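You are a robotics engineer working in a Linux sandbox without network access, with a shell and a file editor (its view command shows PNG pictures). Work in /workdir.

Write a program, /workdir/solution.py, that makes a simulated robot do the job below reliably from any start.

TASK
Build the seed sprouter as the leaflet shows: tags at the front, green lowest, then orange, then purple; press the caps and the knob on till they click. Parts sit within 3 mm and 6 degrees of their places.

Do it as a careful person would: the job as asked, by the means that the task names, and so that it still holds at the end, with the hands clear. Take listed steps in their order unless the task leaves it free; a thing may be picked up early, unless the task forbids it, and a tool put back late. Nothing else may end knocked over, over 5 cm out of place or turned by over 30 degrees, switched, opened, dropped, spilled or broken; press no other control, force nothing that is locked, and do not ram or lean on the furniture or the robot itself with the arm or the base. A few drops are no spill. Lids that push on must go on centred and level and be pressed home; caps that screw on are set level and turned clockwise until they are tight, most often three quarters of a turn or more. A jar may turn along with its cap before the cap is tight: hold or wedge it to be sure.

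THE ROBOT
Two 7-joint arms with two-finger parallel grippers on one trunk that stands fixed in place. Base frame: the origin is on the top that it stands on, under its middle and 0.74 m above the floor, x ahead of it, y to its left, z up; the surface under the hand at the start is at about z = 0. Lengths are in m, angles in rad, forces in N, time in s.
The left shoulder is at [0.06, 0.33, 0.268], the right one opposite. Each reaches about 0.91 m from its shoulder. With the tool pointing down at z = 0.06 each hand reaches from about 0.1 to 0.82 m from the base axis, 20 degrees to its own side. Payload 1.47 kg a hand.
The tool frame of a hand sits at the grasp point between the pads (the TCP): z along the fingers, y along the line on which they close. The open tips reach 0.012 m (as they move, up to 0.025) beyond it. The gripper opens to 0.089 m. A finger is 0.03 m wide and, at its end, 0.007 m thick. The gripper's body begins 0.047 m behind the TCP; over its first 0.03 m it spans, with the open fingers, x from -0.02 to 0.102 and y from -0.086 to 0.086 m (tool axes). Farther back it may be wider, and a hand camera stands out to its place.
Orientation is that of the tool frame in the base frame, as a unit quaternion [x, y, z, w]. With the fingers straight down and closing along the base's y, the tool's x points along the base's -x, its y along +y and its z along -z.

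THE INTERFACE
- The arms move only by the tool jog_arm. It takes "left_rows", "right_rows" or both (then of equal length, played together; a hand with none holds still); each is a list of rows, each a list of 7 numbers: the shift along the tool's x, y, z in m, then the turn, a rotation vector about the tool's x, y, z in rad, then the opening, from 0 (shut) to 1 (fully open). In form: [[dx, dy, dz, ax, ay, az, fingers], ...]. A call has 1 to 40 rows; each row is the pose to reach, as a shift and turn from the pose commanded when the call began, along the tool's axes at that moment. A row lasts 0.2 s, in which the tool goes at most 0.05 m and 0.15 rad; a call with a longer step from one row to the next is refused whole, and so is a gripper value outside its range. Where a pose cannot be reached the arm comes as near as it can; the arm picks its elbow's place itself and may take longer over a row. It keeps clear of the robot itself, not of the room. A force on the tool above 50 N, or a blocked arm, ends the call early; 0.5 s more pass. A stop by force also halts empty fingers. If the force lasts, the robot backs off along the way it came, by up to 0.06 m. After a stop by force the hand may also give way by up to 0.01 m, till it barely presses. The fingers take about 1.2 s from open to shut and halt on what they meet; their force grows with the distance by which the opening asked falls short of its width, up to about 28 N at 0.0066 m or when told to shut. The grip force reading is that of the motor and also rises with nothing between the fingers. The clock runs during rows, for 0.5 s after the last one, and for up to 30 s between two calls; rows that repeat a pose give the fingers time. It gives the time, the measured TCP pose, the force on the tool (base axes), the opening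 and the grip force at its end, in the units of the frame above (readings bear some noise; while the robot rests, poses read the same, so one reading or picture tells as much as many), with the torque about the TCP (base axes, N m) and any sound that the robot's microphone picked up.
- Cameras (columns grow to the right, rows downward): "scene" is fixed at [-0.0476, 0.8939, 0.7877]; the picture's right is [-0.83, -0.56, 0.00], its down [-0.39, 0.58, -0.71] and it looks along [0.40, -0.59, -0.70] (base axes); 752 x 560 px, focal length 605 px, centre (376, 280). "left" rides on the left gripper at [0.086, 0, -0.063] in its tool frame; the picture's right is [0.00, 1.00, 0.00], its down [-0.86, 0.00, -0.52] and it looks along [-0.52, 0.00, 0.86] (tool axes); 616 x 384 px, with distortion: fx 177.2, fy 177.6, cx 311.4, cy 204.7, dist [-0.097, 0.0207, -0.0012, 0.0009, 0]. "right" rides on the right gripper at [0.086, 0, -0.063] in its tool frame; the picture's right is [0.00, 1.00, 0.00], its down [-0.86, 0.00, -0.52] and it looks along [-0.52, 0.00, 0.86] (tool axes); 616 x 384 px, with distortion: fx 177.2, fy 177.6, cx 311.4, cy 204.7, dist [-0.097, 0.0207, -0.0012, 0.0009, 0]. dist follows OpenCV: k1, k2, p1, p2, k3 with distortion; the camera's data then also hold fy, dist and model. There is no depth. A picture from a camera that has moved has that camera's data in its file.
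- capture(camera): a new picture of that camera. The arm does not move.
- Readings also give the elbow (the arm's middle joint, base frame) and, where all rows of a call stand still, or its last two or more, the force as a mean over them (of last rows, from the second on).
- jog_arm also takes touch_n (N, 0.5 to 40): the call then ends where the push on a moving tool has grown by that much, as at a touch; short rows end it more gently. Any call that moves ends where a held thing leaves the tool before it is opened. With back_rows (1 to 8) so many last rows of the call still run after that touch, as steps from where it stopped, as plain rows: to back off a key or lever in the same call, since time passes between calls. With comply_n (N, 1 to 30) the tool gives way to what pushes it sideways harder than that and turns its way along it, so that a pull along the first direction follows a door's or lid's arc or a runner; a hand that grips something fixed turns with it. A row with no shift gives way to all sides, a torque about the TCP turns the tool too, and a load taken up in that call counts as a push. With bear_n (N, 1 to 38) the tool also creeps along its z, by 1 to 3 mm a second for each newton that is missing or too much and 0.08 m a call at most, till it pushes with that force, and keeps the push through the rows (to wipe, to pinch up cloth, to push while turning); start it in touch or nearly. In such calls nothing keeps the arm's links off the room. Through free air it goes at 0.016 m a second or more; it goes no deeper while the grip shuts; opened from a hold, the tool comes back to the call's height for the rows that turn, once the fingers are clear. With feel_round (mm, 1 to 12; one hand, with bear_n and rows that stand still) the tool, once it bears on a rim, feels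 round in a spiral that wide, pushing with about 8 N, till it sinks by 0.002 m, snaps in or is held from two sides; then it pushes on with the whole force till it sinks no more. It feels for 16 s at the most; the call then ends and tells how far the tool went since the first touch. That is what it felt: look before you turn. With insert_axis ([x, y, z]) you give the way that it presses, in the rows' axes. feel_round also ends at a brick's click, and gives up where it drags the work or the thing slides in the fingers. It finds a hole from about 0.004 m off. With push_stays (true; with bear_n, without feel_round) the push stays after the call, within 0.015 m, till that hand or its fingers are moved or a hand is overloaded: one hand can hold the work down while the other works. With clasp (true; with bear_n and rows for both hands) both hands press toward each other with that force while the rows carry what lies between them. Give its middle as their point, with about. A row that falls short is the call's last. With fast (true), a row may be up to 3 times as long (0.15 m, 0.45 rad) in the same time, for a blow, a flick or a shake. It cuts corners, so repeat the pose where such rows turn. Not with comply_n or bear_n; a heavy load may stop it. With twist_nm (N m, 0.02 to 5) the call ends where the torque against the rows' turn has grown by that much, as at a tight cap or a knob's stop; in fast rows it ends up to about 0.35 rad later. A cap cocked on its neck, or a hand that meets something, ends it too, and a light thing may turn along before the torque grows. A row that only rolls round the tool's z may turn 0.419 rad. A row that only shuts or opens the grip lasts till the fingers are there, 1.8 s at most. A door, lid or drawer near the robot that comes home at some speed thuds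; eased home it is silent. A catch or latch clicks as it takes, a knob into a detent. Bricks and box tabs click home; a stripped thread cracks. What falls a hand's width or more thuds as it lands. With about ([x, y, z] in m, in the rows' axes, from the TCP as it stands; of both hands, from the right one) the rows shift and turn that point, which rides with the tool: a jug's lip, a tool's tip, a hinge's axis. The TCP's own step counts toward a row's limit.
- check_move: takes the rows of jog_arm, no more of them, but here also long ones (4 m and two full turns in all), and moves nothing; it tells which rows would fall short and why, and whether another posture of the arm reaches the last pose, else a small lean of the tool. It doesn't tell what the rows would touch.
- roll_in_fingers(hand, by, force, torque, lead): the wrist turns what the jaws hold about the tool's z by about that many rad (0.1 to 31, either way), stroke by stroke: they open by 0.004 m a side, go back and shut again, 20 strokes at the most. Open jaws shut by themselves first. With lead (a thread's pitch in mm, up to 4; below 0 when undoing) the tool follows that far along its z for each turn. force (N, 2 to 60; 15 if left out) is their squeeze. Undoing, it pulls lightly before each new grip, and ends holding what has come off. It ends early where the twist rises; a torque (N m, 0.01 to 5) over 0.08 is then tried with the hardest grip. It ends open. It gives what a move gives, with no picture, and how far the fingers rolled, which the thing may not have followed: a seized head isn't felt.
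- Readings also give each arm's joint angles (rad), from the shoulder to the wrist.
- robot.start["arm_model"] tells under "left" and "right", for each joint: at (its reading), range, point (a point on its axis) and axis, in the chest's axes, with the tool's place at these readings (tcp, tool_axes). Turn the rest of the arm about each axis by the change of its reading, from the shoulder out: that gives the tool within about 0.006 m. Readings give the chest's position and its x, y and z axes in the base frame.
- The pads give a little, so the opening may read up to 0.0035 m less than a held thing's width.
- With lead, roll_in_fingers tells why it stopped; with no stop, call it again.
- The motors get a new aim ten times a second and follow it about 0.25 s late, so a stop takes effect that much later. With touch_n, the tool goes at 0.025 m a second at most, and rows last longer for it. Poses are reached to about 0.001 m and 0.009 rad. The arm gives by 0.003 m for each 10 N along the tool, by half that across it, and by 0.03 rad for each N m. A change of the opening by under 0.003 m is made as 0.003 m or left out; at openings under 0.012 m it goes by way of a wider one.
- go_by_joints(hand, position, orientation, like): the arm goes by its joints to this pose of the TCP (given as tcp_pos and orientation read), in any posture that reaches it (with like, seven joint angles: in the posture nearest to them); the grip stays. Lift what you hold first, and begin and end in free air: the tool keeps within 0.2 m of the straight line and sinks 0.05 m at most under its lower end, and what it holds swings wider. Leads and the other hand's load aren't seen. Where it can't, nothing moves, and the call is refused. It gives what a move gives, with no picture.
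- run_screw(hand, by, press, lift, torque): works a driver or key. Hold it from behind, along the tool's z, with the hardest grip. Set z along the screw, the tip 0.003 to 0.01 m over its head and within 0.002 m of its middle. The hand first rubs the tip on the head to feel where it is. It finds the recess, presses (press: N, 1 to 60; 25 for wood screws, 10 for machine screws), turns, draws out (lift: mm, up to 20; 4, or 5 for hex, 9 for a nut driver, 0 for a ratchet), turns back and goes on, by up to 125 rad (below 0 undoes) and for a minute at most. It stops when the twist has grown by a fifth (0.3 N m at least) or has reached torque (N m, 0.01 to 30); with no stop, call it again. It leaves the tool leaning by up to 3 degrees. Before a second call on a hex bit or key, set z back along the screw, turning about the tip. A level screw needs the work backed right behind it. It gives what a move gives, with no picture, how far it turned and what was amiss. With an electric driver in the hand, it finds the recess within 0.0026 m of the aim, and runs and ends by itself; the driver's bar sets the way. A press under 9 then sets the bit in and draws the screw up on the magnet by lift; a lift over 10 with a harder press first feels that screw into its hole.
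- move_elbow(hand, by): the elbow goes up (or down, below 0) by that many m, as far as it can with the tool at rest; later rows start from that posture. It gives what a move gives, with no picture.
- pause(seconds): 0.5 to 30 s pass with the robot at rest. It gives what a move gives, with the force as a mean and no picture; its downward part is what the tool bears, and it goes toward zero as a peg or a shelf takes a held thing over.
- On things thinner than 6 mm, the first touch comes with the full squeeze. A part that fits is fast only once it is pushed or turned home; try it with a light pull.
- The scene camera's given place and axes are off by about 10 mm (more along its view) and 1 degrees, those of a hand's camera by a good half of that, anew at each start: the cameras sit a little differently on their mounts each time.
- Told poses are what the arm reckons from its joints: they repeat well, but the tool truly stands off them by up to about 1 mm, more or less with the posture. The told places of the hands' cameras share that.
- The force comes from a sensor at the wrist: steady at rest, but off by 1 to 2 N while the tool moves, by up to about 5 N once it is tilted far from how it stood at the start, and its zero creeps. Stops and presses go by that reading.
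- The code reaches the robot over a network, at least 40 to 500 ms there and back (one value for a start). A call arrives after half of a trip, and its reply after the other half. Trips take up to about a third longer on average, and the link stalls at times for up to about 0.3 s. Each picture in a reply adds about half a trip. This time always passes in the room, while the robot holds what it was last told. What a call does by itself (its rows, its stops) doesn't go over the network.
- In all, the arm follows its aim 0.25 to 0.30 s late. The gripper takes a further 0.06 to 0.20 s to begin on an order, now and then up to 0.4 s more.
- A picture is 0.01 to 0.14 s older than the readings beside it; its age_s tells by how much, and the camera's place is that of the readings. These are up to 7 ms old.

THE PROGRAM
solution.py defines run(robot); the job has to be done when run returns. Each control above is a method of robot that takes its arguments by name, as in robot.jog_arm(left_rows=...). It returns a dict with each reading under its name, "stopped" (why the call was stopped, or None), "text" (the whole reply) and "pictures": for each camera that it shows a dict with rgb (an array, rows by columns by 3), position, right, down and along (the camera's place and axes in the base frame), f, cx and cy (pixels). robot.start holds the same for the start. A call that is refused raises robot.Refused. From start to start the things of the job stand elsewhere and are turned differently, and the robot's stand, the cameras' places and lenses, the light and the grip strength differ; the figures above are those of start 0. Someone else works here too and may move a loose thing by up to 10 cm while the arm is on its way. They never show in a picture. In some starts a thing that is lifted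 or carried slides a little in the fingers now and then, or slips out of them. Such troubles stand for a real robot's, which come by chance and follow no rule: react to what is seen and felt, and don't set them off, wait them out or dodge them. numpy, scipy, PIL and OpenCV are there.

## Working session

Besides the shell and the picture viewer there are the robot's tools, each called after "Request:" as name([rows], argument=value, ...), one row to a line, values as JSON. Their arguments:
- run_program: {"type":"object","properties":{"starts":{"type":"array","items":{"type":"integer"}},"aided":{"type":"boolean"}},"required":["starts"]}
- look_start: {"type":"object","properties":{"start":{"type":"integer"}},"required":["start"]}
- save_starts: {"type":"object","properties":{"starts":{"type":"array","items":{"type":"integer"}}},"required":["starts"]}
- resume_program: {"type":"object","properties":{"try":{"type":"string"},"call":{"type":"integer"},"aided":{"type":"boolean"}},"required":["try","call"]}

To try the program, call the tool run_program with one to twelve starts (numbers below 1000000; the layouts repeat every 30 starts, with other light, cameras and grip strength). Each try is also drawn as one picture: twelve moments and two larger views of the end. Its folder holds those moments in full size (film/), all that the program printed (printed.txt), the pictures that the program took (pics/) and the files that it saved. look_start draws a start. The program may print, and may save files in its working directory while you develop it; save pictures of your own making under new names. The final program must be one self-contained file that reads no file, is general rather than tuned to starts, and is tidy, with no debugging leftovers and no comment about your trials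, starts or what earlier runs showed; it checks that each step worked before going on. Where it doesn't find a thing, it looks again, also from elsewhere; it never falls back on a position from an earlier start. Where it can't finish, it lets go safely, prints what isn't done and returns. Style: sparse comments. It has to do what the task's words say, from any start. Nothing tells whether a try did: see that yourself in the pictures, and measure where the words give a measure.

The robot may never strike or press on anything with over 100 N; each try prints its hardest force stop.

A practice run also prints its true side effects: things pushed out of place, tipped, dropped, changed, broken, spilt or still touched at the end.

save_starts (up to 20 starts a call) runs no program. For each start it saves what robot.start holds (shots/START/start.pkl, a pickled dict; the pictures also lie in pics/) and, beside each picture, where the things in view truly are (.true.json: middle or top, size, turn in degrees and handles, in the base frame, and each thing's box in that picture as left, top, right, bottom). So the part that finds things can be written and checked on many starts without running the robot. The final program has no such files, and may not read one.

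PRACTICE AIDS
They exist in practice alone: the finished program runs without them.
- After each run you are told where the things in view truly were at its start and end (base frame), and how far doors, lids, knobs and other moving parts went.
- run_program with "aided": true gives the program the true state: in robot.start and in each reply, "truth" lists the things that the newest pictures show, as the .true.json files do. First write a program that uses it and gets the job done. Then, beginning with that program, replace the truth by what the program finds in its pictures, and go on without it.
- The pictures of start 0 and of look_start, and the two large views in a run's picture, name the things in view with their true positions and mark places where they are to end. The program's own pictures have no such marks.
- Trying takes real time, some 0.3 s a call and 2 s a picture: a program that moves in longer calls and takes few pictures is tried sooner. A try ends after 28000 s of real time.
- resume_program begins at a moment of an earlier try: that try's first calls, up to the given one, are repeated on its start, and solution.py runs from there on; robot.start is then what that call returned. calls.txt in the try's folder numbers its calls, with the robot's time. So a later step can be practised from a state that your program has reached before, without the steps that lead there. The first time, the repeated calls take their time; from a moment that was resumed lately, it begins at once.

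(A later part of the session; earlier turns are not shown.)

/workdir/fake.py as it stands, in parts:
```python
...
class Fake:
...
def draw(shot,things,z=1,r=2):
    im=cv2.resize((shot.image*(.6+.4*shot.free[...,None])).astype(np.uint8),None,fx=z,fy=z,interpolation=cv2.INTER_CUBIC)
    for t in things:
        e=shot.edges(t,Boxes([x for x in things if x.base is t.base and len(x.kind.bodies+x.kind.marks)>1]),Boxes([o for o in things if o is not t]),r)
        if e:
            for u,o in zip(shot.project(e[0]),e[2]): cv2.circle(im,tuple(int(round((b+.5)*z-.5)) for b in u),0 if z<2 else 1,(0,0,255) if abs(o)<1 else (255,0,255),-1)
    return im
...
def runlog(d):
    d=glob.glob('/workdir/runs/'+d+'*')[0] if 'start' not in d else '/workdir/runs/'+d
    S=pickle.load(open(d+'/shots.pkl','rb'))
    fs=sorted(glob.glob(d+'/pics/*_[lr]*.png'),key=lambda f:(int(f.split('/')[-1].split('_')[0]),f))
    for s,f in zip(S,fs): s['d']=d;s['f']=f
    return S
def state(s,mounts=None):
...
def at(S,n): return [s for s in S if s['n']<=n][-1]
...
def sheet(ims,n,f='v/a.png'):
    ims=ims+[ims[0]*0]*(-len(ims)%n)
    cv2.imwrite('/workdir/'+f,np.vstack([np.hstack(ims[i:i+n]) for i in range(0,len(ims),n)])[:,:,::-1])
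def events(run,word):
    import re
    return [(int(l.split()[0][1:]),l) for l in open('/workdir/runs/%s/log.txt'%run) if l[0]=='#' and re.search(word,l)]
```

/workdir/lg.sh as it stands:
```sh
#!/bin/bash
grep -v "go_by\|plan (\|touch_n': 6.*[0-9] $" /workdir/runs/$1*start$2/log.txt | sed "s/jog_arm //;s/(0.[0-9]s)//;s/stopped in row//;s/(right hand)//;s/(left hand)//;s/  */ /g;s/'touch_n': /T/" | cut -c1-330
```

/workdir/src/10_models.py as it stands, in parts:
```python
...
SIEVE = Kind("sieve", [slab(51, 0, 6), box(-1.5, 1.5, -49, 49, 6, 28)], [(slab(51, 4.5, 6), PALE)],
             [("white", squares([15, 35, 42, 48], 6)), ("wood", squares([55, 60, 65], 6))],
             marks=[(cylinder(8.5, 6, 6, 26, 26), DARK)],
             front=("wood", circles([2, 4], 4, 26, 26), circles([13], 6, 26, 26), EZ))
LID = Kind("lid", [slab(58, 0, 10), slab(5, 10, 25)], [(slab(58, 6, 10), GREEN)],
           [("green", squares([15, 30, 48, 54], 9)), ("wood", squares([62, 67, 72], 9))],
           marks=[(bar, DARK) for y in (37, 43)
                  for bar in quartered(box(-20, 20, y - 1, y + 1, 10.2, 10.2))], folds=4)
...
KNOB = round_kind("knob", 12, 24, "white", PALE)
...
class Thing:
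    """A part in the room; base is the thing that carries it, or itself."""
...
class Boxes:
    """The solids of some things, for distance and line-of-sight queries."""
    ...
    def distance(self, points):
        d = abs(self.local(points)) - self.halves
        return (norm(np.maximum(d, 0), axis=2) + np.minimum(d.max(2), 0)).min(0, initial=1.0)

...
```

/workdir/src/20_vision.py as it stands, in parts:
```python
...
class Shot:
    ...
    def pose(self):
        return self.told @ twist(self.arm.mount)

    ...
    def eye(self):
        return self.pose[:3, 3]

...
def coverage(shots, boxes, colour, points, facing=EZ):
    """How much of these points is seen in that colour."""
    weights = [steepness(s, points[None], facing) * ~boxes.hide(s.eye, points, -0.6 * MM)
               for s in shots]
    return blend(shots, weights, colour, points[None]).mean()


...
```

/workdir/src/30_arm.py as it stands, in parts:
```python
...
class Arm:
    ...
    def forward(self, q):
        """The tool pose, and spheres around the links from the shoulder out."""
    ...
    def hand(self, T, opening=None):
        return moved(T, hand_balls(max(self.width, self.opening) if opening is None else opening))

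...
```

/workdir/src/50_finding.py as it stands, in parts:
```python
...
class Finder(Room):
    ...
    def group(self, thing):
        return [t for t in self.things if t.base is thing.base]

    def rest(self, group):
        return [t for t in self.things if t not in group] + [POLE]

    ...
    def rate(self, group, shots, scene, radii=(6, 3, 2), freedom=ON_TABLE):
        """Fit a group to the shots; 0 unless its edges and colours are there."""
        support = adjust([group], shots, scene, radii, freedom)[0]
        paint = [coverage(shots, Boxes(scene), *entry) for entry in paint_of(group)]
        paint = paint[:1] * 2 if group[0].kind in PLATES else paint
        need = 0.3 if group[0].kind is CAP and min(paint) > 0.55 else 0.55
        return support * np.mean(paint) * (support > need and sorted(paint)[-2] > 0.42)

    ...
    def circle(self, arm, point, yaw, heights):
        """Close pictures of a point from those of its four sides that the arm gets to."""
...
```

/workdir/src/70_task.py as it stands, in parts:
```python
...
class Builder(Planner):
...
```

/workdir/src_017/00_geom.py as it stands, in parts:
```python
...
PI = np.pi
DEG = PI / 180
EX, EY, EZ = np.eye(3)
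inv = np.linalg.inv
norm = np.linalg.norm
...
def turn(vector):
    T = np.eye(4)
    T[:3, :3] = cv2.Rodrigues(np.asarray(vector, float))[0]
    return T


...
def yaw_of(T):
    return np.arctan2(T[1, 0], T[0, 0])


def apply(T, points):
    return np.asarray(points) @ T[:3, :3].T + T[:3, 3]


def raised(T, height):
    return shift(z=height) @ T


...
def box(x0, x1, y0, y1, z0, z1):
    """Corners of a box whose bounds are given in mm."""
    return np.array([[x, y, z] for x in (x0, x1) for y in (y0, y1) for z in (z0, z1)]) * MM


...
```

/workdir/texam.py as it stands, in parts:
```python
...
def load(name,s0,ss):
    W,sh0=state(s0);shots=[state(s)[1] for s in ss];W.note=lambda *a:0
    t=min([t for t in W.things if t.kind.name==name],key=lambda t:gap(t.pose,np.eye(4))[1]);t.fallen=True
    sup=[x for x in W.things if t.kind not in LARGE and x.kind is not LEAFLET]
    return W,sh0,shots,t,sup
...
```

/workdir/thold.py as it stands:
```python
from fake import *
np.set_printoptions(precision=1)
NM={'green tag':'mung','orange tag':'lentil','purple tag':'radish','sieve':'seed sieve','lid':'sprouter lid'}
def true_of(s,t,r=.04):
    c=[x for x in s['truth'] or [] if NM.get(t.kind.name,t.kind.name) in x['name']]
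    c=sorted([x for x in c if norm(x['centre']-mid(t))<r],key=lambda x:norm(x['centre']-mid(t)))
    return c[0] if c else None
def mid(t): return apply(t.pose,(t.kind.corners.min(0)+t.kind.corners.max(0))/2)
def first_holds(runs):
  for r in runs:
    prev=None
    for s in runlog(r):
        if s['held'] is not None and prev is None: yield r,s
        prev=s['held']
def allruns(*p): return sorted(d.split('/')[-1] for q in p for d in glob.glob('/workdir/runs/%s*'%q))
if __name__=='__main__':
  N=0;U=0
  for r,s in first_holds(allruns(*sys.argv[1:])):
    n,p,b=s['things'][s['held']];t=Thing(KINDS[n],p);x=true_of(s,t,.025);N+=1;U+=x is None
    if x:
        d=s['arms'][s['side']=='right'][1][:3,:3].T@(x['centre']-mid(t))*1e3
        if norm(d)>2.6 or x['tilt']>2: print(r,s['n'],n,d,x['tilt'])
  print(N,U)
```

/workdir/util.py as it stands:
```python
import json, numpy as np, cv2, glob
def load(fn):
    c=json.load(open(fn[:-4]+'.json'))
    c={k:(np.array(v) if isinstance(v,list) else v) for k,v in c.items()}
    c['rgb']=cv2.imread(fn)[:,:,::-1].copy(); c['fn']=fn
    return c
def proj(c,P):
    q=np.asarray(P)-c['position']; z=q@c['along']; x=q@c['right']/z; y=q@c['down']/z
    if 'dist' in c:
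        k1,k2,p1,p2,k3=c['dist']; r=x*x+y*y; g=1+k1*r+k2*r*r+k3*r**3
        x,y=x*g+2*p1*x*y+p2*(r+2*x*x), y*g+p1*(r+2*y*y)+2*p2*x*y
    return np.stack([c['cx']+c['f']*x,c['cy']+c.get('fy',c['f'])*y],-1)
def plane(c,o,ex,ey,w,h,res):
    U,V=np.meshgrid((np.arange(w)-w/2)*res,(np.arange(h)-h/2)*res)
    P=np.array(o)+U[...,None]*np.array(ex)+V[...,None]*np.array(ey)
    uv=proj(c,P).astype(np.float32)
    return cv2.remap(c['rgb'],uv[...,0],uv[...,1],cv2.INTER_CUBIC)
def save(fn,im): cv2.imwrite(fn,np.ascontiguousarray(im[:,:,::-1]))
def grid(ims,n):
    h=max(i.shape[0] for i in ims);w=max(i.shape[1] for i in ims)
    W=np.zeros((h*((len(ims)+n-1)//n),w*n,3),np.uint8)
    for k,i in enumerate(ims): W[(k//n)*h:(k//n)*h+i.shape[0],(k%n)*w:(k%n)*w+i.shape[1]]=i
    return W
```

View /workdir/v/a.png

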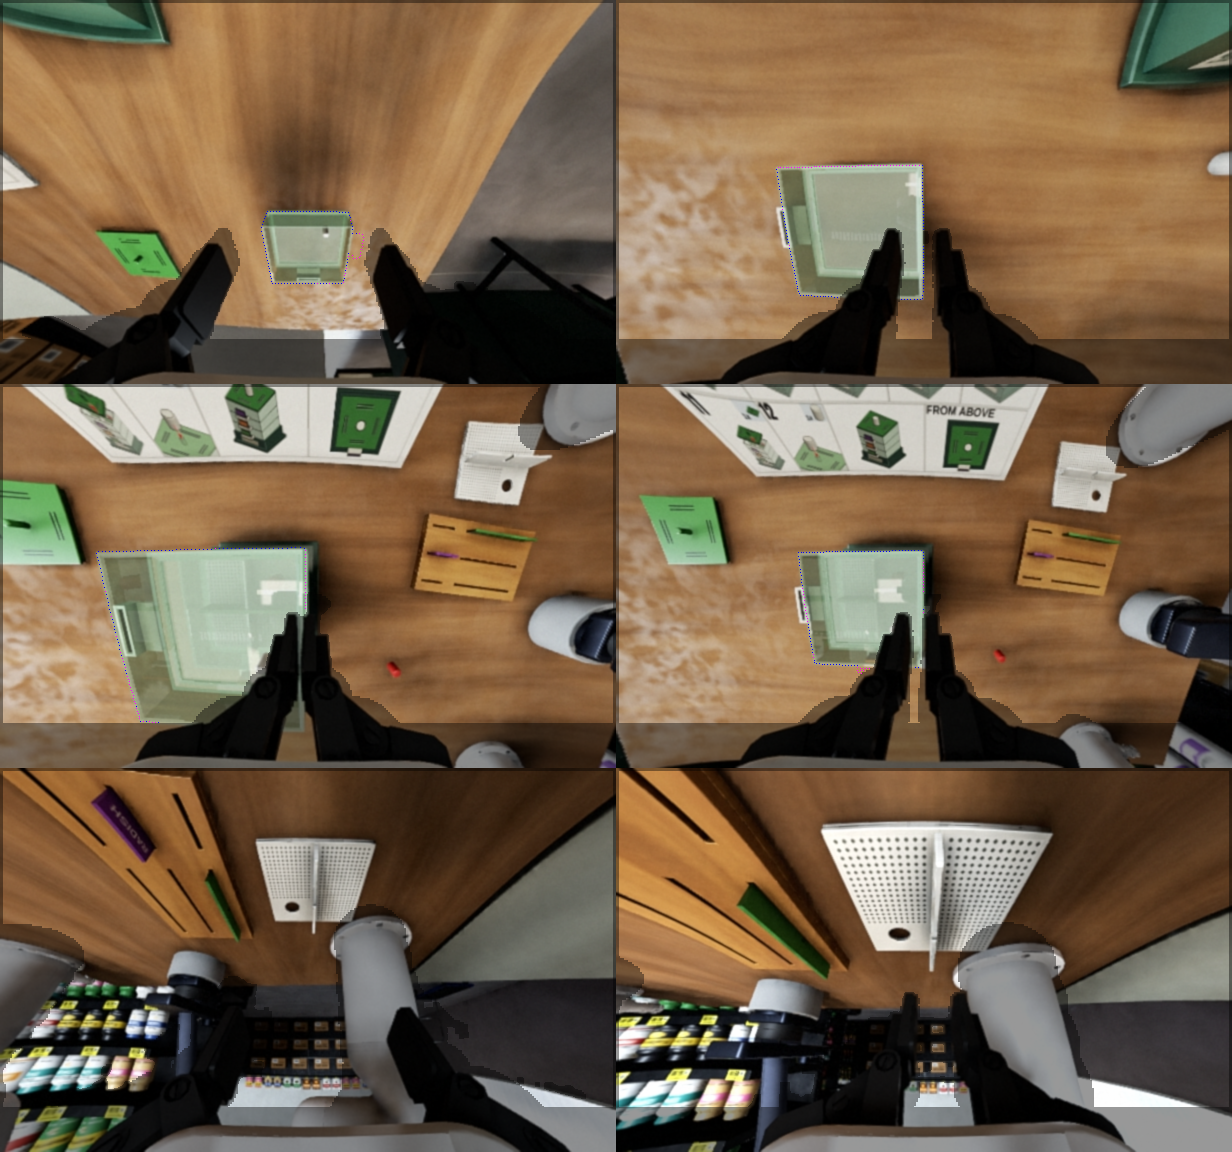

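```bash
cd /workdir && cat > tface.py <<'E'
from thold import *
np.set_printoptions(precision=2)
def scores(thing,shots,scene):
    colour, on, beside, facing = thing.kind.front
    out=[]
    for k in range(4):
        T=thing.pose @ turn(EZ * k * PI / 2)
        boxes = Boxes(scene + [Thing(thing.kind,T)] * (thing.kind is not SIEVE))
        out.append(coverage(shots, boxes, colour, apply(T, on), T[:3, :3] @ facing)* (1 - coverage(shots, boxes, colour, apply(T, beside), T[:3, :3] @ facing)))
    return np.array(out)
R={'tray':[],'sieve':[]}
for r in allruns('016','017','022'):
    S=runlog(r)
    for n,l in events(r,'rate (tray|sieve) 0.[1-9]'):
        s=at(S,n)
        if s['n']!=n or s['held'] is not None: continue
        W,sh=state(s);name=l.split()[3];p=np.array(l.split('[')[1].split(']')[0].split(),float)/1000
        t=min([t for t in W.things if t.kind.name==name],key=lambda t:norm(t.middle-p))
        if norm(t.middle-p)>.01 or t.base is not t: continue
        W.rate([t],[sh],W.rest([t]),(7,4,2,2))
        v=scores(t,[sh],W.rest([t]));m=v[0]-v[1:].max();R[name].append(m)
        if m<.45: print(r,n,name,v)
for k in R: print(k,len(R[k]),np.sort(R[k]))
E
python3 tface.py
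```

```text
022_start29 337 tray [0.21 0.   0.05 0.23]
tray 56 [-0.02  0.57  0.76  0.77  0.77  0.78  0.84  0.85  0.85  0.93  0.96  0.96  0.97  0.97  0.97  0.98  0.99  0.99  1.    1.    1.    1.    1.    1.    1.    1.    1.    1.
  1.    1.    1.    1.    1.    1.    1.    1.    1.    1.    1.    1.    1.    1.    1.    1.    1.    1.    1.    1.    1.    1.    1.    1.    1.    1.    1.    1.  ]
sieve 82 [0.69 0.71 0.75 0.77 0.89 0.89 0.92 0.95 0.95 0.97 0.99 0.99 1.   1.   1.   1.   1.   1.   1.   1.   1.   1.   1.   1.   1.   1.   1.   1.   1.   1.   1.   1.   1.
 1.   1.   1.   1.   1.   1.   1.   1.   1.   1.   1.   1.   1.   1.   1.   1.   1.   1.   1.   1.   1.   1.   1.   1.   1.   1.   1.   1.   1.   1.   1.   1.   1.
 1.   1.   1.   1.   1.   1.   1.   1.   1.   1.   1.   1.   1.   1.   1.   1.  ]
```

```bash
cd /workdir && ./lg.sh 022 9 | grep -n "plan knob" | head -3; ./lg.sh 022 9 | awk -F'[# ]' '$2>=440' | grep -v "TOUCH\|overlook" | cut -c1-260 | head -90
```

```text
299:#531 t1255 plan knob right 0.687 True [0.38 0.18 0.16]
340:#585 t1388 plan knob left 0.0 True [0.38 0.18 0.16]
352:#602 t1436 plan knob left 1.665 False [0.2 0. 0. ]
#441 t1053 rate cap 0.919 [ 350.6 -300.73 12. ] 
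#441 t1053 mouth 1.103 False 0.148
#441 t1053 seen 0.946 0.008
#443 t1055 refine cap 0.786 [ 0.83 -1.06 -45.22]
#453 t1076 refine basin 0.988 [-0.08 0.35 -1.49]
#455 t1086 short 0.7 [0.93 1. ] [0. 0.]
#456 t1087 press [-0.3 -0.6 4.1] 3.04
#457 t1088 press [-0.4 -0.7 5.5] 3.04
#458 t1089 press [ 0.2 -0.4 6.4] 2.94
#459 t1090 press [-0.4 -1.7 9.2] 2.94
#460 t1091 press [-1. -2.6 10.8] 2.84
#461 t1092 press [-1.8 -4.1 13.6] 2.84
#462 t1093 right {} pos [354.8 211.6 148.6] F [-2.1, -4.6, 14.5] w 0.015 heard: snap
#462 t1093 press [-2.1 -4.6 14.5] 1.84
#465 t1097 plan purple tag left 0.121 True [0.46 0.19 0.12]
#471 t1119 rate rack 0.931 [ 411.17 -162.28 6.5 ] 
#471 t1119 seen 0.379 0.002
#474 t1129 refine purple tag 0.92 [-0. 0.5 9.09]
#481 t1145 refine basin 0.899 [-0.7 1.6 6.94]
#483 t1154 short -0.101 [ 0.53 -0.49] [0. 0.]
#486 t1157 refine basin 0.924 [ 0.01 -0.4 2.49]
#486 t1157 confirm 0.875 [-1.11 -0.2 -0.71 9.64 0.21 -7.78]
#486 t1157 plan divider right 0.308 True [0.38 0.18 0.12]
#489 t1171 rate rack 0.944 [ 410.93 -162.59 6.5 ] 
#489 t1171 seen 0.777 0.002
#491 t1175 refine divider 0.947 [-0.19 0.03 -4.8 ]
#499 t1190 refine basin 0.864 [ 0.58 -0.08 -6.81]
#501 t1197 short 10.999 [0.73 0.69] [0. 0.]
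#503 t1201 short 10.799 [ 0.43 -0.31] [ 0. -1.]
#505 t1206 short 11.099 [0.13 1.29] [-0.4 1. ]
#507 t1210 short 11.099 [-0.67 -0.11] [-1. -0.2]
#509 t1214 short 10.699 [ 0.63 -1.21] [ 1. -1.2]
#511 t1220 short -0.301 [-1.07 -1.51] [-0.8 -1.4]
#514 t1224 refine basin 0.915 [ 0.2 0.43 -1.4 ]
#514 t1224 confirm 0.895 [ 0.93 -0.35 0.96 20.57 -1.95 -2.7 ]
#514 t1224 plan lid left 0.0 True [0.38 0.19 0.14]
#516 t1227 rate lid 0.97 [415.73 547.01 12.5 ] 
#516 t1227 seen 0.78 0.002
#518 t1229 refine lid 0.993 [-0.21 0.11 0.3 ]
#526 t1247 hold 0.986 [-0.14 -0.18 -6.4 ]
#526 t1247 refine basin 0.75 [-0.82 -1.31 0.25]
#528 t1252 short 2.075 [-0.2 -0.35] [0. 0.]
#531 t1255 refine basin 0.632 [ 0.18 -0.48 -1.45]
#531 t1255 confirm 0.989 [-0.55 0.27 -0.45 0.92 1.09 2.52]
#531 t1255 plan knob right 0.687 True [0.38 0.18 0.16]
#534 t1264 rate knob 0.718 [139.68 128.81 12. ] 
#534 t1264 mouth 0.962 False 0.171
#534 t1264 seen 0.888 0.002
#536 t1267 refine knob 0.949 [ 0.01 0.01 49.25]
#546 t1289 refine basin 0.865 [-0.97 -1.39 0.06]
#548 t1294 short 13.301 [ 0.6 -0.09] [0. 0.]
#550 t1299 short 12.801 [0.3 0.31] [-1. 0.]
#552 t1304 short 11.901 [ 1.4 -0.79] [-0.2 -1. ]
#554 t1309 short 11.701 [0.7 1.21] [-0.6 1. ]
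#556 t1314 short 9.801 [3.1 0.21] [1.6 0.4]
#558 t1318 short 12.501 [-0.9 -0.49] [-1.4 -0.8]
#560 t1323 short 11.901 [-0.9 0.51] [-1.8 0.6]
#562 t1328 short 10.201 [ 2. -1.39] [ 0.6 -1.4]
#564 t1333 short 11.901 [-0.7 -0.29] [-2.4 -0.4]
#566 t1338 short 11.201 [ 0.3 -1.59] [-0.8 -1.8]
#568 t1343 short 9.901 [1.1 2.11] [-0.2 1.8]
#570 t1348 short 8.601 [3.3 0.91] [2. 1.2]
#572 t1353 short 8.701 [ 3.6 -0.09] [ 2.2 -0.2]
#574 t1357 short 11.401 [-0.5 1.41] [-1.6 1.6]
#576 t1362 short 11.901 [-0.5 -1.69] [-2. -1.6]
#578 t1367 short 12.101 [-1.5 1.21] [-2.8 0.8]
#579 t1368 TROUBLE the knob does not go in
#583 t1384 down 0.601
#585 t1388 plan knob left 0.0 True [0.38 0.18 0.16]
#588 t1400 rate knob 0.0 [203.14 -7.45 12. ] 
#588 t1400 FELL [200. 0. 0.]
#590 t1403 looks (0.85, [206.0, -6.0, 12.0]) (0.65, [206.0, -6.0, 12.0]) (0.18, [434.0, 135.0, 166.0])
#598 t1418 looks (0.7, [205.0, -4.0, 12.0]) (0.3, [203.0, -3.0, 12.0]) (0.0, [382.0, 184.0, 167.0])
#598 t1418 EXAMINE 4 0.91
#598 t1418 find_part [205. -8. 12.] tilt 90 (4.0s)
#600 t1428 rate knob 0.946 [204.55 -8.29 12. ] 
#600 t1428 seen 24.588 1.571
#602 t1436 rate knob 0.743 [203.73 -6.48 12. ] 
#602 t1436 mouth 0.186 False 0.155
#602 t1436 plan knob left 1.665 False [0.2 0. 0. ]
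#603 t1438 left {} pos [194.3 9.4 56.9] F [-0.7, -0.3, 0.1] w 0.089 left hand out of reach, approached as far as the arm can: row 1 (row 1: the arm can't take that pose from this posture; short by 0.007 m and 0.087 rad)
#603 t1438 REFUSED row 1 steps farther than a row can; nothing moved
#605 t1441 STOPPED row 1 steps farther than a row can; nothing moved
#609 t1457 end
```

```bash
cd /workdir && ./lg.sh 022 9 | awk -F'[# ]' '$2>=534 && $2<=584' | grep  "pos" | cut -c1-160; cat > t9.py <<'E'
from thold import *
S=runlog('022_start9')
ims=[]
for s in S:
    if 536<=s['n']<=588:
        W,sh=state(s)
        t=[t for t in W.things if t.kind is KNOB][0];l=[t for t in W.things if t.kind is LID][0]
        print(s['n'],t.middle*1000,l.middle*1000,[(x['name'],x['centre'],x['yaw'],x['tilt']) for x in s['truth'] if 'knob' in x['name'] or 'lid' in x['name']]);print(sh.arm.pose[:3,:3].T.round(2).tolist())
        ims.append(draw(sh,[t,l],2))
sheet(ims[:2],1)
E
python3 t9.py
```

```text
#548 t1294 right {T8} pos [382.1 183.6 200.3] F [0.1, 0.6, 1.6] w 0.023 16 : TOUCH
#550 t1299 right {T8} pos [381.8 184. 199.8] F [0.7, 0.9, 1.3] w 0.023 15 : TOUCH
#552 t1304 right {T8} pos [382.9 182.9 198.9] F [1.1, 1.4, 1.9] w 0.023 16 : TOUCH
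#554 t1309 right {T8} pos [382.2 184.9 198.7] F [0.9, 1.0, 1.4] w 0.023 15 : TOUCH
#556 t1314 right {T8} pos [384.6 183.9 196.8] F [1.2, 0.6, 1.4] w 0.023 16 : TOUCH
#558 t1318 right {T8} pos [380.6 183.2 199.5] F [1.1, 1.1, 1.5] w 0.023 13 : TOUCH
#560 t1323 right {T8} pos [380.6 184.2 198.9] F [1.0, 0.6, 1.3] w 0.023 16 : TOUCH
#562 t1328 right {T8} pos [383.5 182.3 197.2] F [1.1, 0.9, 1.7] w 0.023 16 : TOUCH
#564 t1333 right {T8} pos [380.8 183.4 198.9] F [1.0, 1.2, 1.8] w 0.023 14 : TOUCH
#566 t1338 right {T8} pos [381.8 182.1 198.2] F [1.0, 0.5, 1.6] w 0.023 15 : TOUCH
#568 t1343 right {T8} pos [382.6 185.8 196.9] F [1.0, 1.4, 1.5] w 0.023 15 : TOUCH
#570 t1348 right {T8} pos [384.8 184.6 195.6] F [1.1, 1.1, 1.6] w 0.023 15 : TOUCH
#572 t1353 right {T8} pos [385.1 183.6 195.7] F [1.3, 1.2, 1.9] w 0.023 14 : TOUCH
#574 t1357 right {T8} pos [381. 185.1 198.4] F [1.0, 0.7, 1.4] w 0.023 13 : TOUCH
#576 t1362 right {T8} pos [381. 182. 198.9] F [1.3, 1.2, 1.9] w 0.023 14 : TOUCH
#578 t1367 right {T8} pos [380. 184.9 199.1] F [1.3, 1.1, 1.9] w 0.023 15 : TOUCH
#583 t1384 right {T2} pos [199.9 -0.5 32.6] F [-0.3, -0.1, 1.5] w 0.023 18 : TOUCH
536 [139.7 128.8  12. ] [380.3 184.6 156.5] [('sprouter lid', [0.38, 0.184, 0.157], -89.0, 0)]
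[[0.67, -0.74, 0.0], [-0.74, -0.67, 0.0], [0.0, -0.0, -1.0]]
546 [380.3 185.  200.9] [380.3 184.6 156.5] [('sprouter lid', [0.382, 0.184, 0.157], -89.0, 0)]
[[-1.0, -0.02, -0.0], [-0.02, 1.0, -0.0], [0.0, -0.0, -1.0]]
588 [200.   0.  12.] [381.7 183.7 156.5] [('sprouter lid', [0.378, 0.183, 0.157], -89.0, 0)]
[[-0.5, -0.86, -0.0], [-0.86, 0.5, -0.0], [0.0, 0.0, -1.0]]
```

View /workdir/v/a.png

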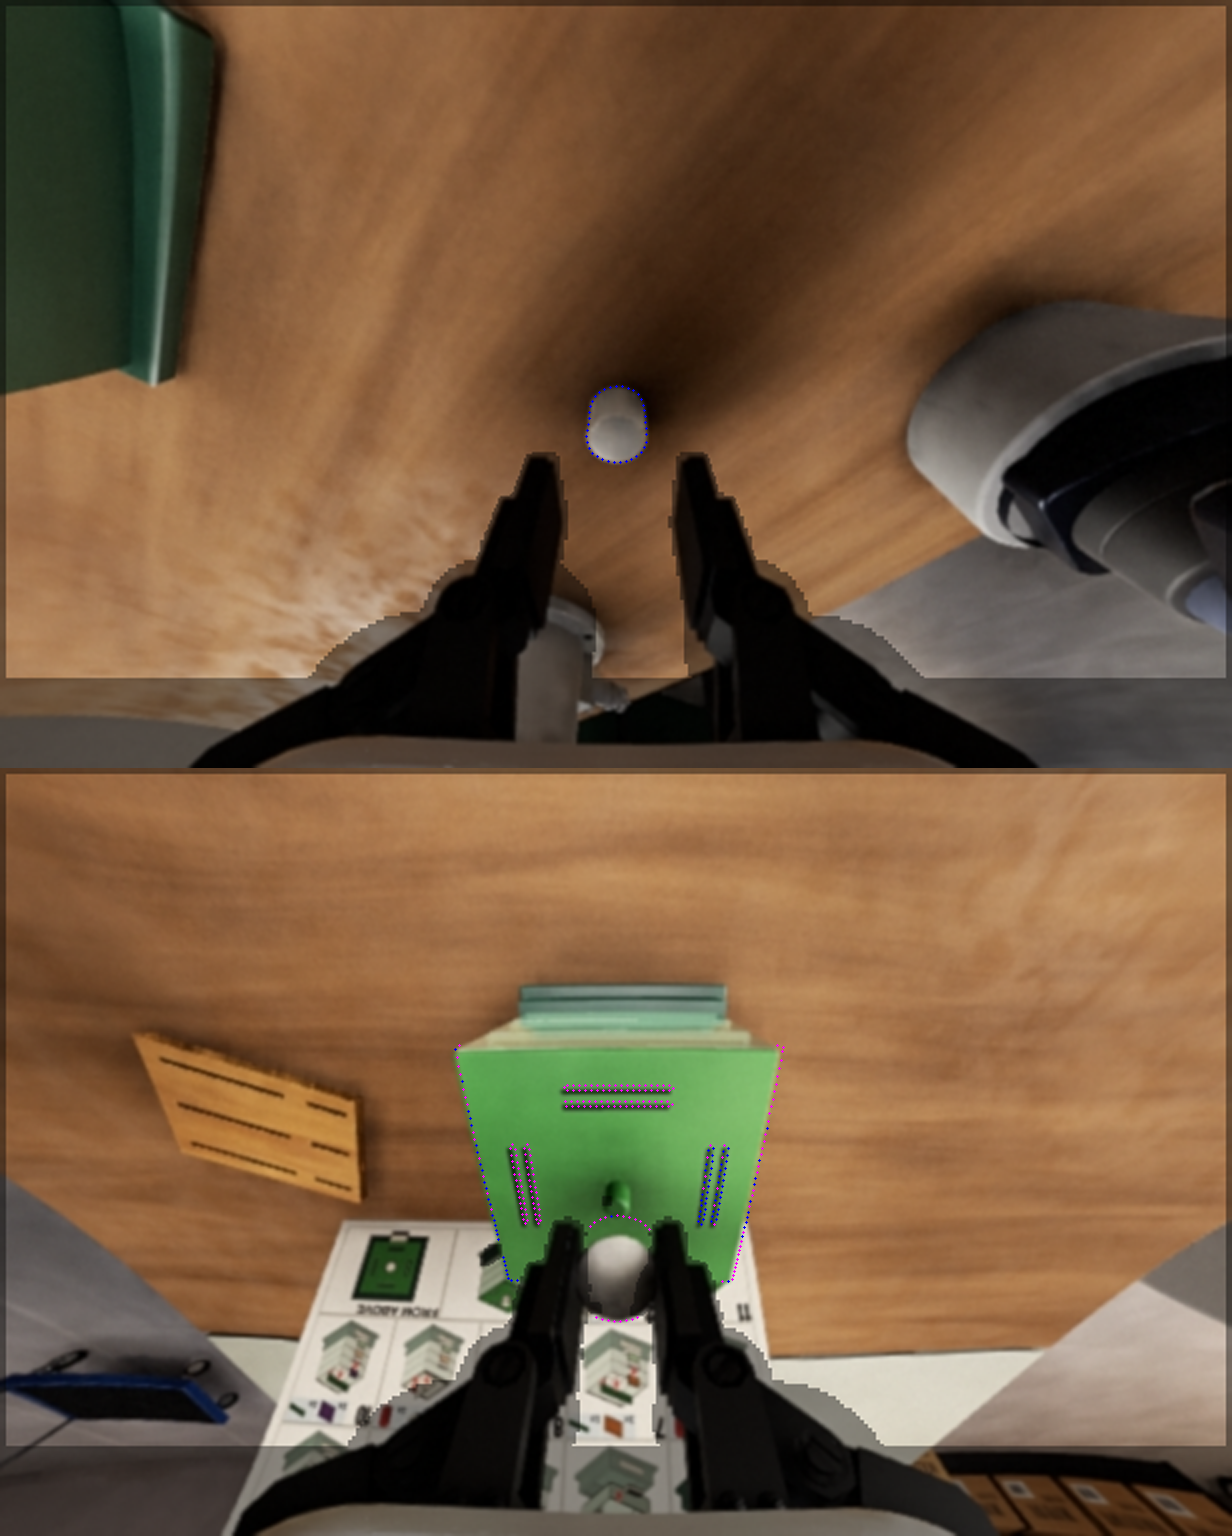

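```bash
cd /workdir && ./lg.sh 022 20 | sed -n '/plan knob/,$p' | grep -v "TOUCH\|press" | tail -n 62 | cut -c1-200; grep -n "^ *60[1-4]" runs/022_start9/calls.txt | cut -c1-400
```

```text
#505 t1234 FELL [ 397.94 -160.23 -0. ]
#508 t1243 overlook 0.398 -0.16 
#508 t1243 looks (0.69, [398.0, -157.0, 12.0]) (0.59, [398.0, -157.0, 12.0]) (0.2, [596.0, -145.0, 12.0])
#514 t1258 looks (0.59, [399.0, -157.0, 12.0]) (0.37, [396.0, -156.0, 12.0])
#514 t1258 EXAMINE 3 0.798
#514 t1258 find_part [ 398. -160. 12.] tilt 0 (3.9s)
#518 t1273 rate knob 0.63 [ 396.91 -159.84 12. ] 
#518 t1273 mouth 1.005 False 0.18
#518 t1273 seen 1.1 0.082
#520 t1275 refine knob 0.938 [ 0.29 0.21 -3.13]
#521 t1276 TROUBLE the left arm did not arrive (None)
#521 t1276 FELL [ 397.19 -159.61 -0. ]
#524 t1286 overlook 0.397 -0.16 
#524 t1286 looks (0.69, [394.0, -157.0, 12.0]) (0.39, [397.0, -160.0, 12.0]) (0.17, [379.0, -157.0, 12.0])
#532 t1308 looks (0.59, [397.0, -157.0, 12.0]) (0.38, [399.0, -157.0, 12.0])
#532 t1308 EXAMINE 3 0.809
#532 t1308 find_part [ 398. -160. 12.] tilt 0 (3.7s)
#532 t1308 plan knob right 1.81 True [ 0.41 -0.05 0.16]
#534 t1313 rate knob 0.726 [ 397.77 -160.02 12. ] 
#534 t1313 mouth 1.002 False 0.171
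#534 t1313 seen 0.109 0.007
#536 t1316 refine knob 0.941 [-0.11 0.02 -7.78]
#537 t1317 TROUBLE the right arm did not arrive (None)
#539 t1321 plan knob left 2.084 True [ 0.41 -0.05 0.16]
#542 t1331 rate knob 0.0 [ 397.05 -160.05 12. ] 
#542 t1331 FELL [ 397.66 -160. -0. ]
#545 t1340 overlook 0.398 -0.16 
#545 t1340 looks (0.81, [398.0, -157.0, 12.0]) (0.6, [398.0, -157.0, 12.0]) (0.18, [596.0, -115.0, 12.0])
#551 t1355 looks (0.6, [398.0, -155.0, 12.0]) (0.38, [399.0, -155.0, 12.0])
#551 t1355 EXAMINE 3 0.82
#551 t1355 find_part [ 398. -160. 12.] tilt 0 (3.4s)
#554 t1367 rate knob 0.0 [ 396.89 -159.5 12. ] 
#554 t1367 FELL [ 397.72 -159.82 -0. ]
#557 t1376 overlook 0.398 -0.16 
#557 t1376 looks (0.6, [398.0, -160.0, 12.0]) (0.32, [398.0, -160.0, 12.0]) (0.21, [353.0, -55.0, 166.0])
#563 t1392 looks (0.57, [396.0, -157.0, 12.0]) (0.33, [399.0, -157.0, 12.0])
#563 t1392 EXAMINE 3 0.808
#563 t1392 find_part [ 398. -160. 12.] tilt 0 (3.2s)
#566 t1405 rate knob 0.717 [ 396.96 -158.28 12. ] 
#566 t1405 mouth 1.017 False 0.172
#566 t1405 seen 1.86 0.029
#569 t1416 refine knob 0.935 [ 0.02 -1.28 7.54]
#570 t1418 TROUBLE the left arm did not arrive (None)
#570 t1418 plan knob right 2.502 True [ 0.41 -0.05 0.16]
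#571 t1423 TROUBLE the left arm did not arrive (None)
#571 t1423 FELL [ 396.99 -159.56 -0. ]
#575 t1443 overlook 0.397 -0.16 
#575 t1443 looks (0.68, [400.0, -160.0, 12.0]) (0.51, [400.0, -157.0, 12.0]) (0.21, [598.0, -229.0, 12.0])
#581 t1457 looks (0.61, [397.0, -157.0, 12.0]) (0.36, [399.0, -157.0, 12.0])
#581 t1457 EXAMINE 3 0.836
#581 t1457 find_part [ 398. -160. 12.] tilt 0 (3.2s)
#581 t1457 plan knob left 2.574 True [ 0.41 -0.05 0.16]
#584 t1470 rate knob 0.57 [ 396.55 -160.02 12. ] 
#584 t1470 mouth 1.033 False 0.178
#584 t1470 seen 0.964 0.019
#586 t1472 refine knob 0.951 [ -0.01 0.03 -14.29]
#593 t1485 refine basin 0.786 [ 0.26 -0.8 1.01]
#595 t1491 short 11.801 [ 0.29 -0.89] [0. 0.]
#597 t1496 short 12.601 [0.69 0.01] [0.4 1. ]
#599 t1502 short 1.501 [-0.11 -1.19] [-1. -0.6]
#608 t1514 left {} pos [410.6 -54.2 189.8] F [-4.9, 5.1, 20.4] w 0.024 heard: snap
#615 t1531 end
601:601 1436.1 s jog_arm
602:602 1436.3 s capture
603:603 1438.4 s jog_arm
604:604 1439.5 s jog_arm
```

```bash
cd /workdir && ./lg.sh 022 4 | grep -B6 -A1 "met something" | grep -v "^--" | cut -c1-200 | head -60; ./lg.sh 022 9 | grep -B3 -A3 "no clear\|robot's body" | cut -c1-300 | head -40
```

```text
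#535 t1218 plan knob right 0.282 True [ 0.32 -0.01 0.16]
#538 t1227 rate knob 0.71 [199.78 49.93 12. ] 
#538 t1227 mouth 1.011 False 0.186
#538 t1227 seen 0.232 0.013
#540 t1229 refine knob 0.906 [ 0.16 0.04 -0.78]
#542 t1232 right {T6} pos [200.4 50.7 48. ] F [-0.1, -0.3, 0.2] w 0.038 6 : TOUCH
#542 t1232 TROUBLE the fingers met something above the knob
#544 t1235 plan knob left 0.476 True [ 0.32 -0.01 0.16]
#547 t1248 rate knob 0.737 [200.27 50.2 12. ] 
#547 t1248 mouth 1.007 False 0.187
#547 t1248 seen 0.407 0.01
#549 t1250 refine knob 0.917 [-0.08 0.17 -4.73]
#551 t1253 left {T6} pos [201.2 49.8 47.6] F [-0.4, 0.4, 0.9] w 0.038 6 : TOUCH
#551 t1253 TROUBLE the fingers met something above the knob
#553 t1256 plan knob right 0.869 True [ 0.32 -0.01 0.16]
#556 t1266 rate knob 0.642 [200.26 50.39 12. ] 
#556 t1266 mouth 0.993 False 0.219
#556 t1266 seen 0.081 0.003
#558 t1268 refine knob 0.933 [-0.15 -0.23 9.19]
#560 t1271 right {T6} pos [199.7 51.3 46. ] F [-0.6, -1.7, 3.2] w 0.037 7 : TOUCH
#560 t1271 TROUBLE the fingers met something above the knob
#562 t1274 plan knob left 1.769 True [ 0.32 -0.01 0.16]
#565 t1283 rate knob 0.708 [200.14 50.13 12. ] 
#565 t1283 mouth 1.006 False 0.186
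#565 t1283 seen 0.044 0.007
#567 t1285 refine knob 0.944 [-0.06 0.15 13.2 ]
#569 t1288 left {T6} pos [200.5 49.1 48.3] F [-0.5, 0.5, 0.6] w 0.038 6 : TOUCH
#569 t1288 TROUBLE the fingers met something above the knob
#571 t1291 plan knob right 1.919 True [ 0.32 -0.01 0.16]
#574 t1300 rate knob 0.649 [200.24 49.95 12. ] 
#574 t1300 mouth 1.024 False 0.186
#574 t1300 seen 0.373 0.009
#576 t1302 refine knob 0.9 [ -0.39 0.09 -10.53]
#578 t1305 right {T6} pos [200. 50.4 48.4] F [-0.1, -0.5, 0.3] w 0.037 6 : TOUCH
#578 t1305 TROUBLE the fingers met something above the knob
#580 t1308 plan knob right 2.449 True [ 0.32 -0.01 0.16]
#582 t1310 rate knob 0.615 [200.07 50.64 12. ] 
#582 t1310 mouth 0.998 False 0.221
#582 t1310 seen 0.661 0.022
#584 t1312 refine knob 0.938 [-0.08 -0.37 4.21]
#586 t1315 right {T6} pos [199.7 50.8 47.9] F [0.0, -0.4, 1.4] w 0.038 6 : TOUCH
#586 t1315 TROUBLE the fingers met something above the knob
#588 t1318 plan knob left 2.451 True [ 0.32 -0.01 0.16]
#44 t121 plan cap left 4.07 False [ 0.55 -0.23 0. ]
#47 t136 rate cap 0.766 [114.75 231.52 7.3 ] 
#47 t136 seen 0.631 0.031
#50 t147 left {} pos [108.4 221.5 139.8] F [-0.1, -0.5, 0.0] w 0.026 left hand out of reach, approached as far as the arm can: row 18 (row 18: the arm would meet the robot's body; short by 0.006 m and 0.105 rad)
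#50 t147 TROUBLE the left arm did not arrive (None)
#52 t150 plan cap left 5.404 False [ 0.55 -0.23 0. ]
#52 t150 TROUBLE no clear way for the left arm
#54 t162 plan cap right 4.409 False [ 0.54 -0.21 0.01]
#54 t162 TROUBLE no clear way for the left arm
#56 t170 plan cap left 7.004 False [ 0.55 -0.23 0. ]
#59 t184 rate cap 0.765 [114.26 231.74 7.3 ] 
#59 t184 seen 0.442 0.011
#59 t184 TROUBLE no clear way for the left arm
#59 t184 plan cap left 5.881 False [ 0.31 -0.09 0.01]
#61 t200 rate cap 0.809 [115.01 231.32 7.3 ] 
#61 t200 seen 1.121 0.024
```

```bash
cd /workdir && ./lg.sh 022 4 | sed -n '/#588/,$p' | grep -v press | cut -c1-160;  cat > t9.py <<'E'
from thold import *
S=runlog('022_start4')
ims=[]
for s in S:
    if s['n'] in (540,549,558,567,576,584,593,592):
        W,sh=state(s)
        t=[t for t in W.things if t.kind is KNOB][0];l=[t for t in W.things if t.kind is LID][0]
        T=raised(sh.arm.pose,.048-sh.arm.pose[2,3]);h=sh.arm.hand(T);d=Boxes(W.group(l)).distance(h[:,:3])-h[:,3]
        print(s['n'],sh.arm.side,yaw_of(sh.arm.pose)/DEG,sh.arm.pose[2,2],d.min()*1000,apply(inv(T),h[d.argmin(),:3])*1000, (apply(inv(T)@l.pose,box(-58,58,-58,58,10,10))[::2]*1000).round().tolist())
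        ims.append(draw(sh,[t,l],1))
sheet(ims,2)
E
python3 t9.py
```

```text
#588 t1318 plan knob left 2.451 True [ 0.32 -0.01 0.16]
#591 t1328 rate knob 0.389 [199.75 49.35 12. ] 
#591 t1328 mouth 0.993 False 0.219
#591 t1328 seen 0.953 0.019
#593 t1331 refine knob 0.8 [ -0.23 -0.27 -24.38]
#600 t1342 refine basin 0.858 [-0.08 -0.35 1.46]
#602 t1347 left {T8} pos [319.5 -7. 203.3] F [0.0, -0.2, -0.5] w 0.023 15 : TOUCH
#602 t1347 short 12.9 [ 0.23 -0.68] [0. 0.]
#604 t1353 left {T8} pos [318.1 -7.3 191.9] F [-0.3, 0.2, 1.0] w 0.023 21 : TOUCH
#604 t1353 short 1.5 [-1.17 -0.98] [-1. 0.]
#612 t1361 left {} pos [318.5 -7.2 190.5] F [-3.5, 6.0, 19.5] w 0.023 heard: snap
#617 t1375 end
540 right 149.31539476267955 -0.9999993294116581 14.317686913802175 [-15. -26. -74.] [[-54.0, 37.0, -106.0], [-155.0, 93.0, -106.0], [-109.0, -65.0, -106.0], [-211.0, -9.0, -106.0]]
549 left 149.56335176115408 -0.9999904329316094 14.084419778222689 [-15. -26. -74.] [[-54.0, 37.0, -106.0], [-156.0, 92.0, -106.0], [-109.0, -65.0, -107.0], [-211.0, -10.0, -107.0]]
558 right 119.75867533555133 -0.9999929971230206 9.548983986972793 [-15.  26. -74.] [[-30.0, 58.0, -106.0], [-91.0, 157.0, -106.0], [-128.0, -3.0, -106.0], [-189.0, 96.0, -107.0]]
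567 left 150.76929609225655 -0.9999729957209667 13.896025191350754 [-15. -26. -74.] [[-56.0, 34.0, -106.0], [-159.0, 87.0, -106.0], [-109.0, -69.0, -105.0], [-212.0, -16.0, -106.0]]
576 right 152.03776729466648 -0.9999918001610739 12.755593999881292 [-15. -26. -74.] [[-55.0, 34.0, -106.0], [-160.0, 85.0, -106.0], [-106.0, -70.0, -107.0], [-211.0, -19.0, -107.0]]
584 right 120.01671808525725 -0.9999829465283608 9.671500677477262 [-15.  26. -74.] [[-30.0, 57.0, -106.0], [-92.0, 156.0, -107.0], [-129.0, -4.0, -106.0], [-190.0, 94.0, -106.0]]
593 left -148.68972102361673 -0.9375215461198084 12.328167310802149 [  0.  -52.5 -56. ] [[-93.0, -31.0, -79.0], [-184.0, -95.0, -45.0], [-34.0, -128.0, -101.0], [-125.0, -192.0, -67.0]]
```

View /workdir/v/a.png

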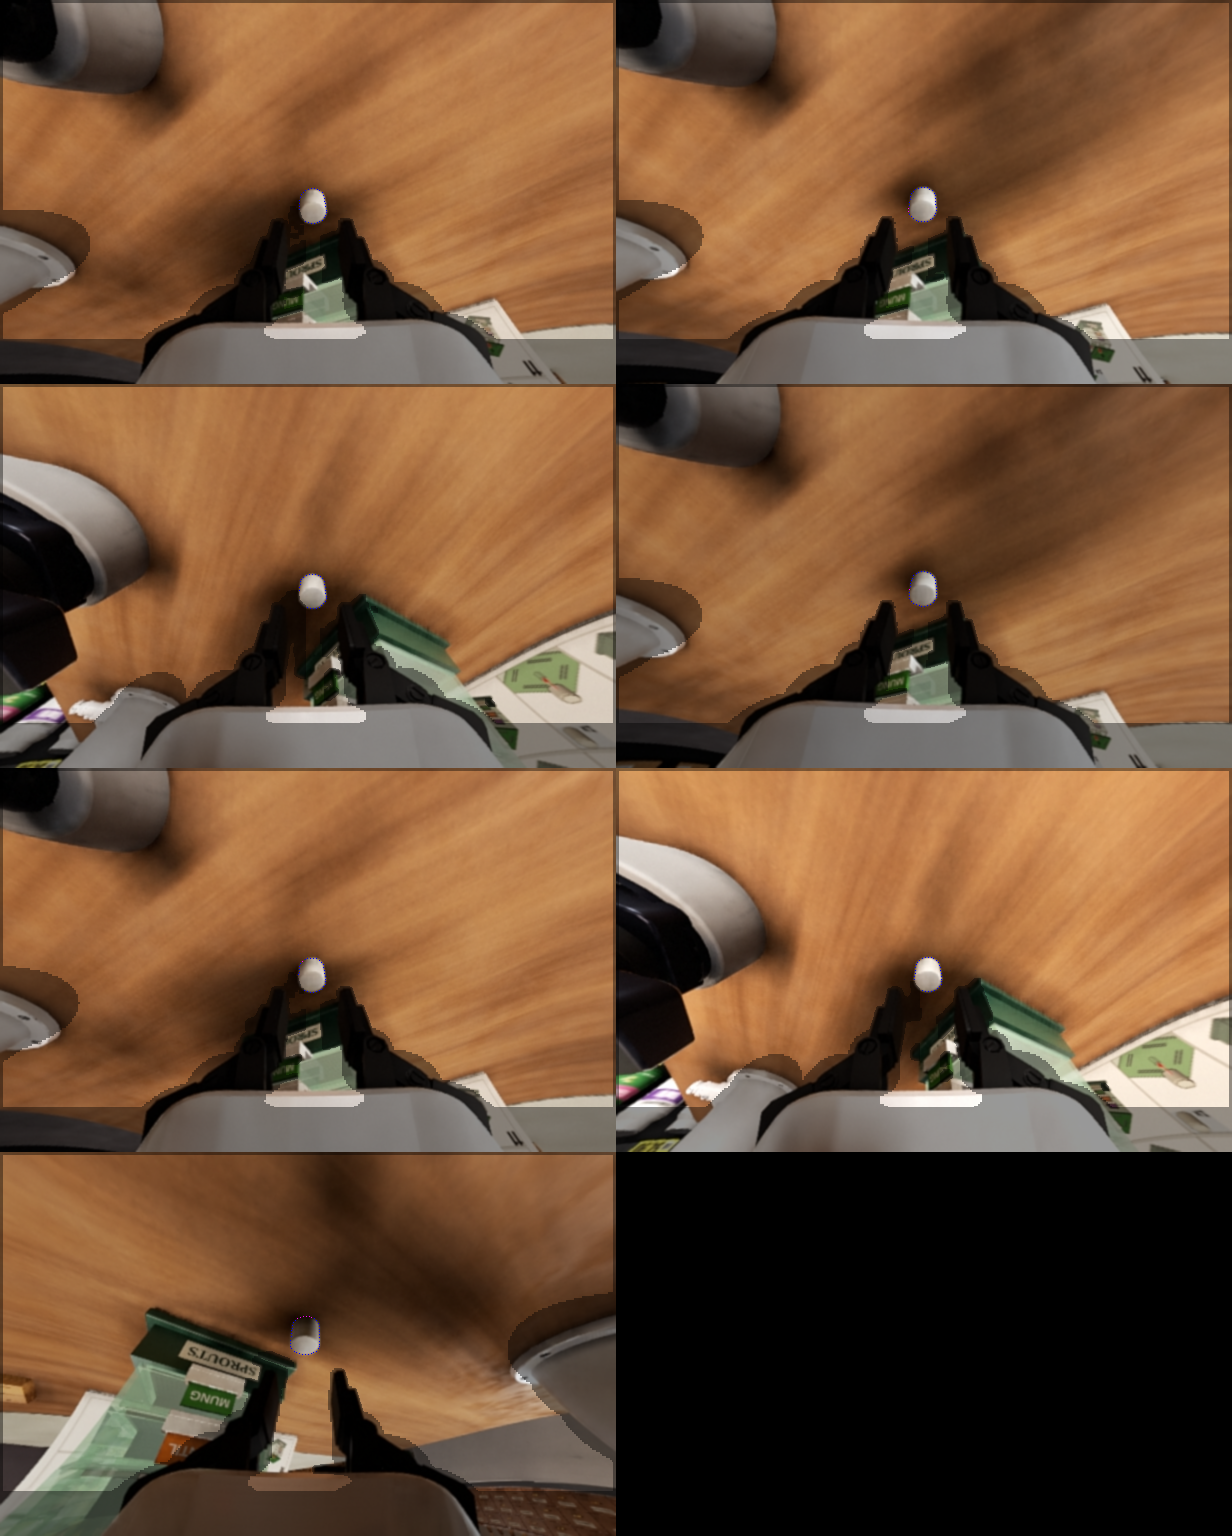

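```bash
cd /workdir && ls runs/022_start4 runs/022_start4/film; grep -n "#54[12] \|#560 " runs/022_start4/log.txt; python3 - <<'E'
import pickle
s=pickle.load(open('/workdir/shots/0/start.pkl','rb'));print(s.keys());print(s['text'][:1500])
E
```

```text
runs/022_start4:
calls.txt
film
film.png
log.txt
pics
printed.txt
shots.pkl
solution.py

runs/022_start4/film:
00_0s.png
01_40s.png
02_90s.png
03_133s.png
04_228s.png
05_338s.png
06_421s.png
07_589s.png
08_832s.png
09_1089s.png
10_1209s.png
11_1375s.png
361:#542 t1232     jog_arm right {'touch_n': 6} pos [200.4  50.7  48. ] F [-0.1, -0.3, 0.2] w 0.038 stopped in row 6 (right hand): TOUCH
362:#542 t1232 TROUBLE the fingers met something above the knob
377:#560 t1271     jog_arm right {'touch_n': 6} pos [199.7  51.3  46. ] F [-0.6, -1.7, 3.2] w 0.037 stopped in row 7 (right hand): TOUCH
378:#560 t1271 TROUBLE the fingers met something above the knob
dict_keys(['stopped', 'text', 'clock', 'left_tcp_pos', 'left_orientation', 'left_wrist_force', 'left_ft_torque', 'left_gripper_width', 'left_grip_force', 'left_joint angles', 'left_elbow', 'right_tcp_pos', 'right_orientation', 'right_wrist_force', 'right_ft_torque', 'right_gripper_width', 'right_grip_force', 'right_joint angles', 'right_elbow', 'chest position', 'chest axes', 'pictures', 'arm_model'])
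clock: 0.0
left_tcp_pos: [0.427, 0.5123, 0.3353]
left_orientation: [0.001, 1.0, 0.001, 0.0]
left_wrist_force: [0.0, 0.0, 0.0]
left_ft_torque: [0.0, 0.0, 0.0]
left_gripper_width: 0.0888
left_grip_force: 0.1
left_joint angles: [-1.236, -0.309, 0.658, 1.976, 0.188, 1.415, 2.51]
left_elbow: [0.0739, 0.273, 0.56]
right_tcp_pos: [0.4626, 0.0199, 0.2777]
right_orientation: [0.0, 1.0, 0.0, 0.0]
right_wrist_force: [0.0, 0.0, 0.0]
right_ft_torque: [0.0, 0.0, 0.0]
right_gripper_width: 0.0888
right_grip_force: 0.1
right_joint angles: [0.552, 0.192, 0.183, 1.665, -0.037, 1.288, -2.4]
right_elbow: [0.1461, -0.2661, 0.5461]
chest position: [0.0, 0.0, 0.2678]
chest axes: [[1.0, -0.0002, 0.0], [0.0002, 1.0, 0.0], [0.0, 0.0, 1.0]]
```

```bash
cd /workdir && cat > thand.py <<'E'
from fake import *
ims=[]
for n in (0,5,29,19,3,12):
    W=Builder(Fake(n));p=W.robot.start['pictures']['scene']
    C=np.eye(4);C[:3]=np.transpose([p[k] for k in ("right","down","along","position")])
    pr=lambda P:(lambda q:q[:,:2]/q[:,2:]*p['f']+[p['cx'],p['cy']])(apply(inv(C),P))
    a=min(W.arms,key=lambda a:norm(pr(a.pose[None,:3,3]+[0,0,.1])[0]-[376,280]))
    c=pr(apply(a.pose,[[0,0,-.1]]))[0];r=110;z=2.3
    im=cv2.resize(cv2.getRectSubPix(np.ascontiguousarray(p['rgb']),(2*r,2*r),tuple(map(float,c))),None,fx=z,fy=z,interpolation=cv2.INTER_CUBIC)
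    B=np.vstack([a.hand(a.pose),a.forward(a.q)[1][-3:]]);m=np.zeros(im.shape[:2],np.uint8)
    for b,u in zip(B,pr(B[:,:3])):
        cv2.circle(m,tuple(np.int32((u-c+r)*z)),int(b[3]*p['f']/apply(inv(C),b[:3])[2]*z),1,-1)
    cv2.drawContours(im,cv2.findContours(m,cv2.RETR_LIST,cv2.CHAIN_APPROX_NONE)[0],-1,(255,0,0),1)
    ims.append(im)
sheet(ims,3)
E
python3 thand.py
```

```text
(no output)
```

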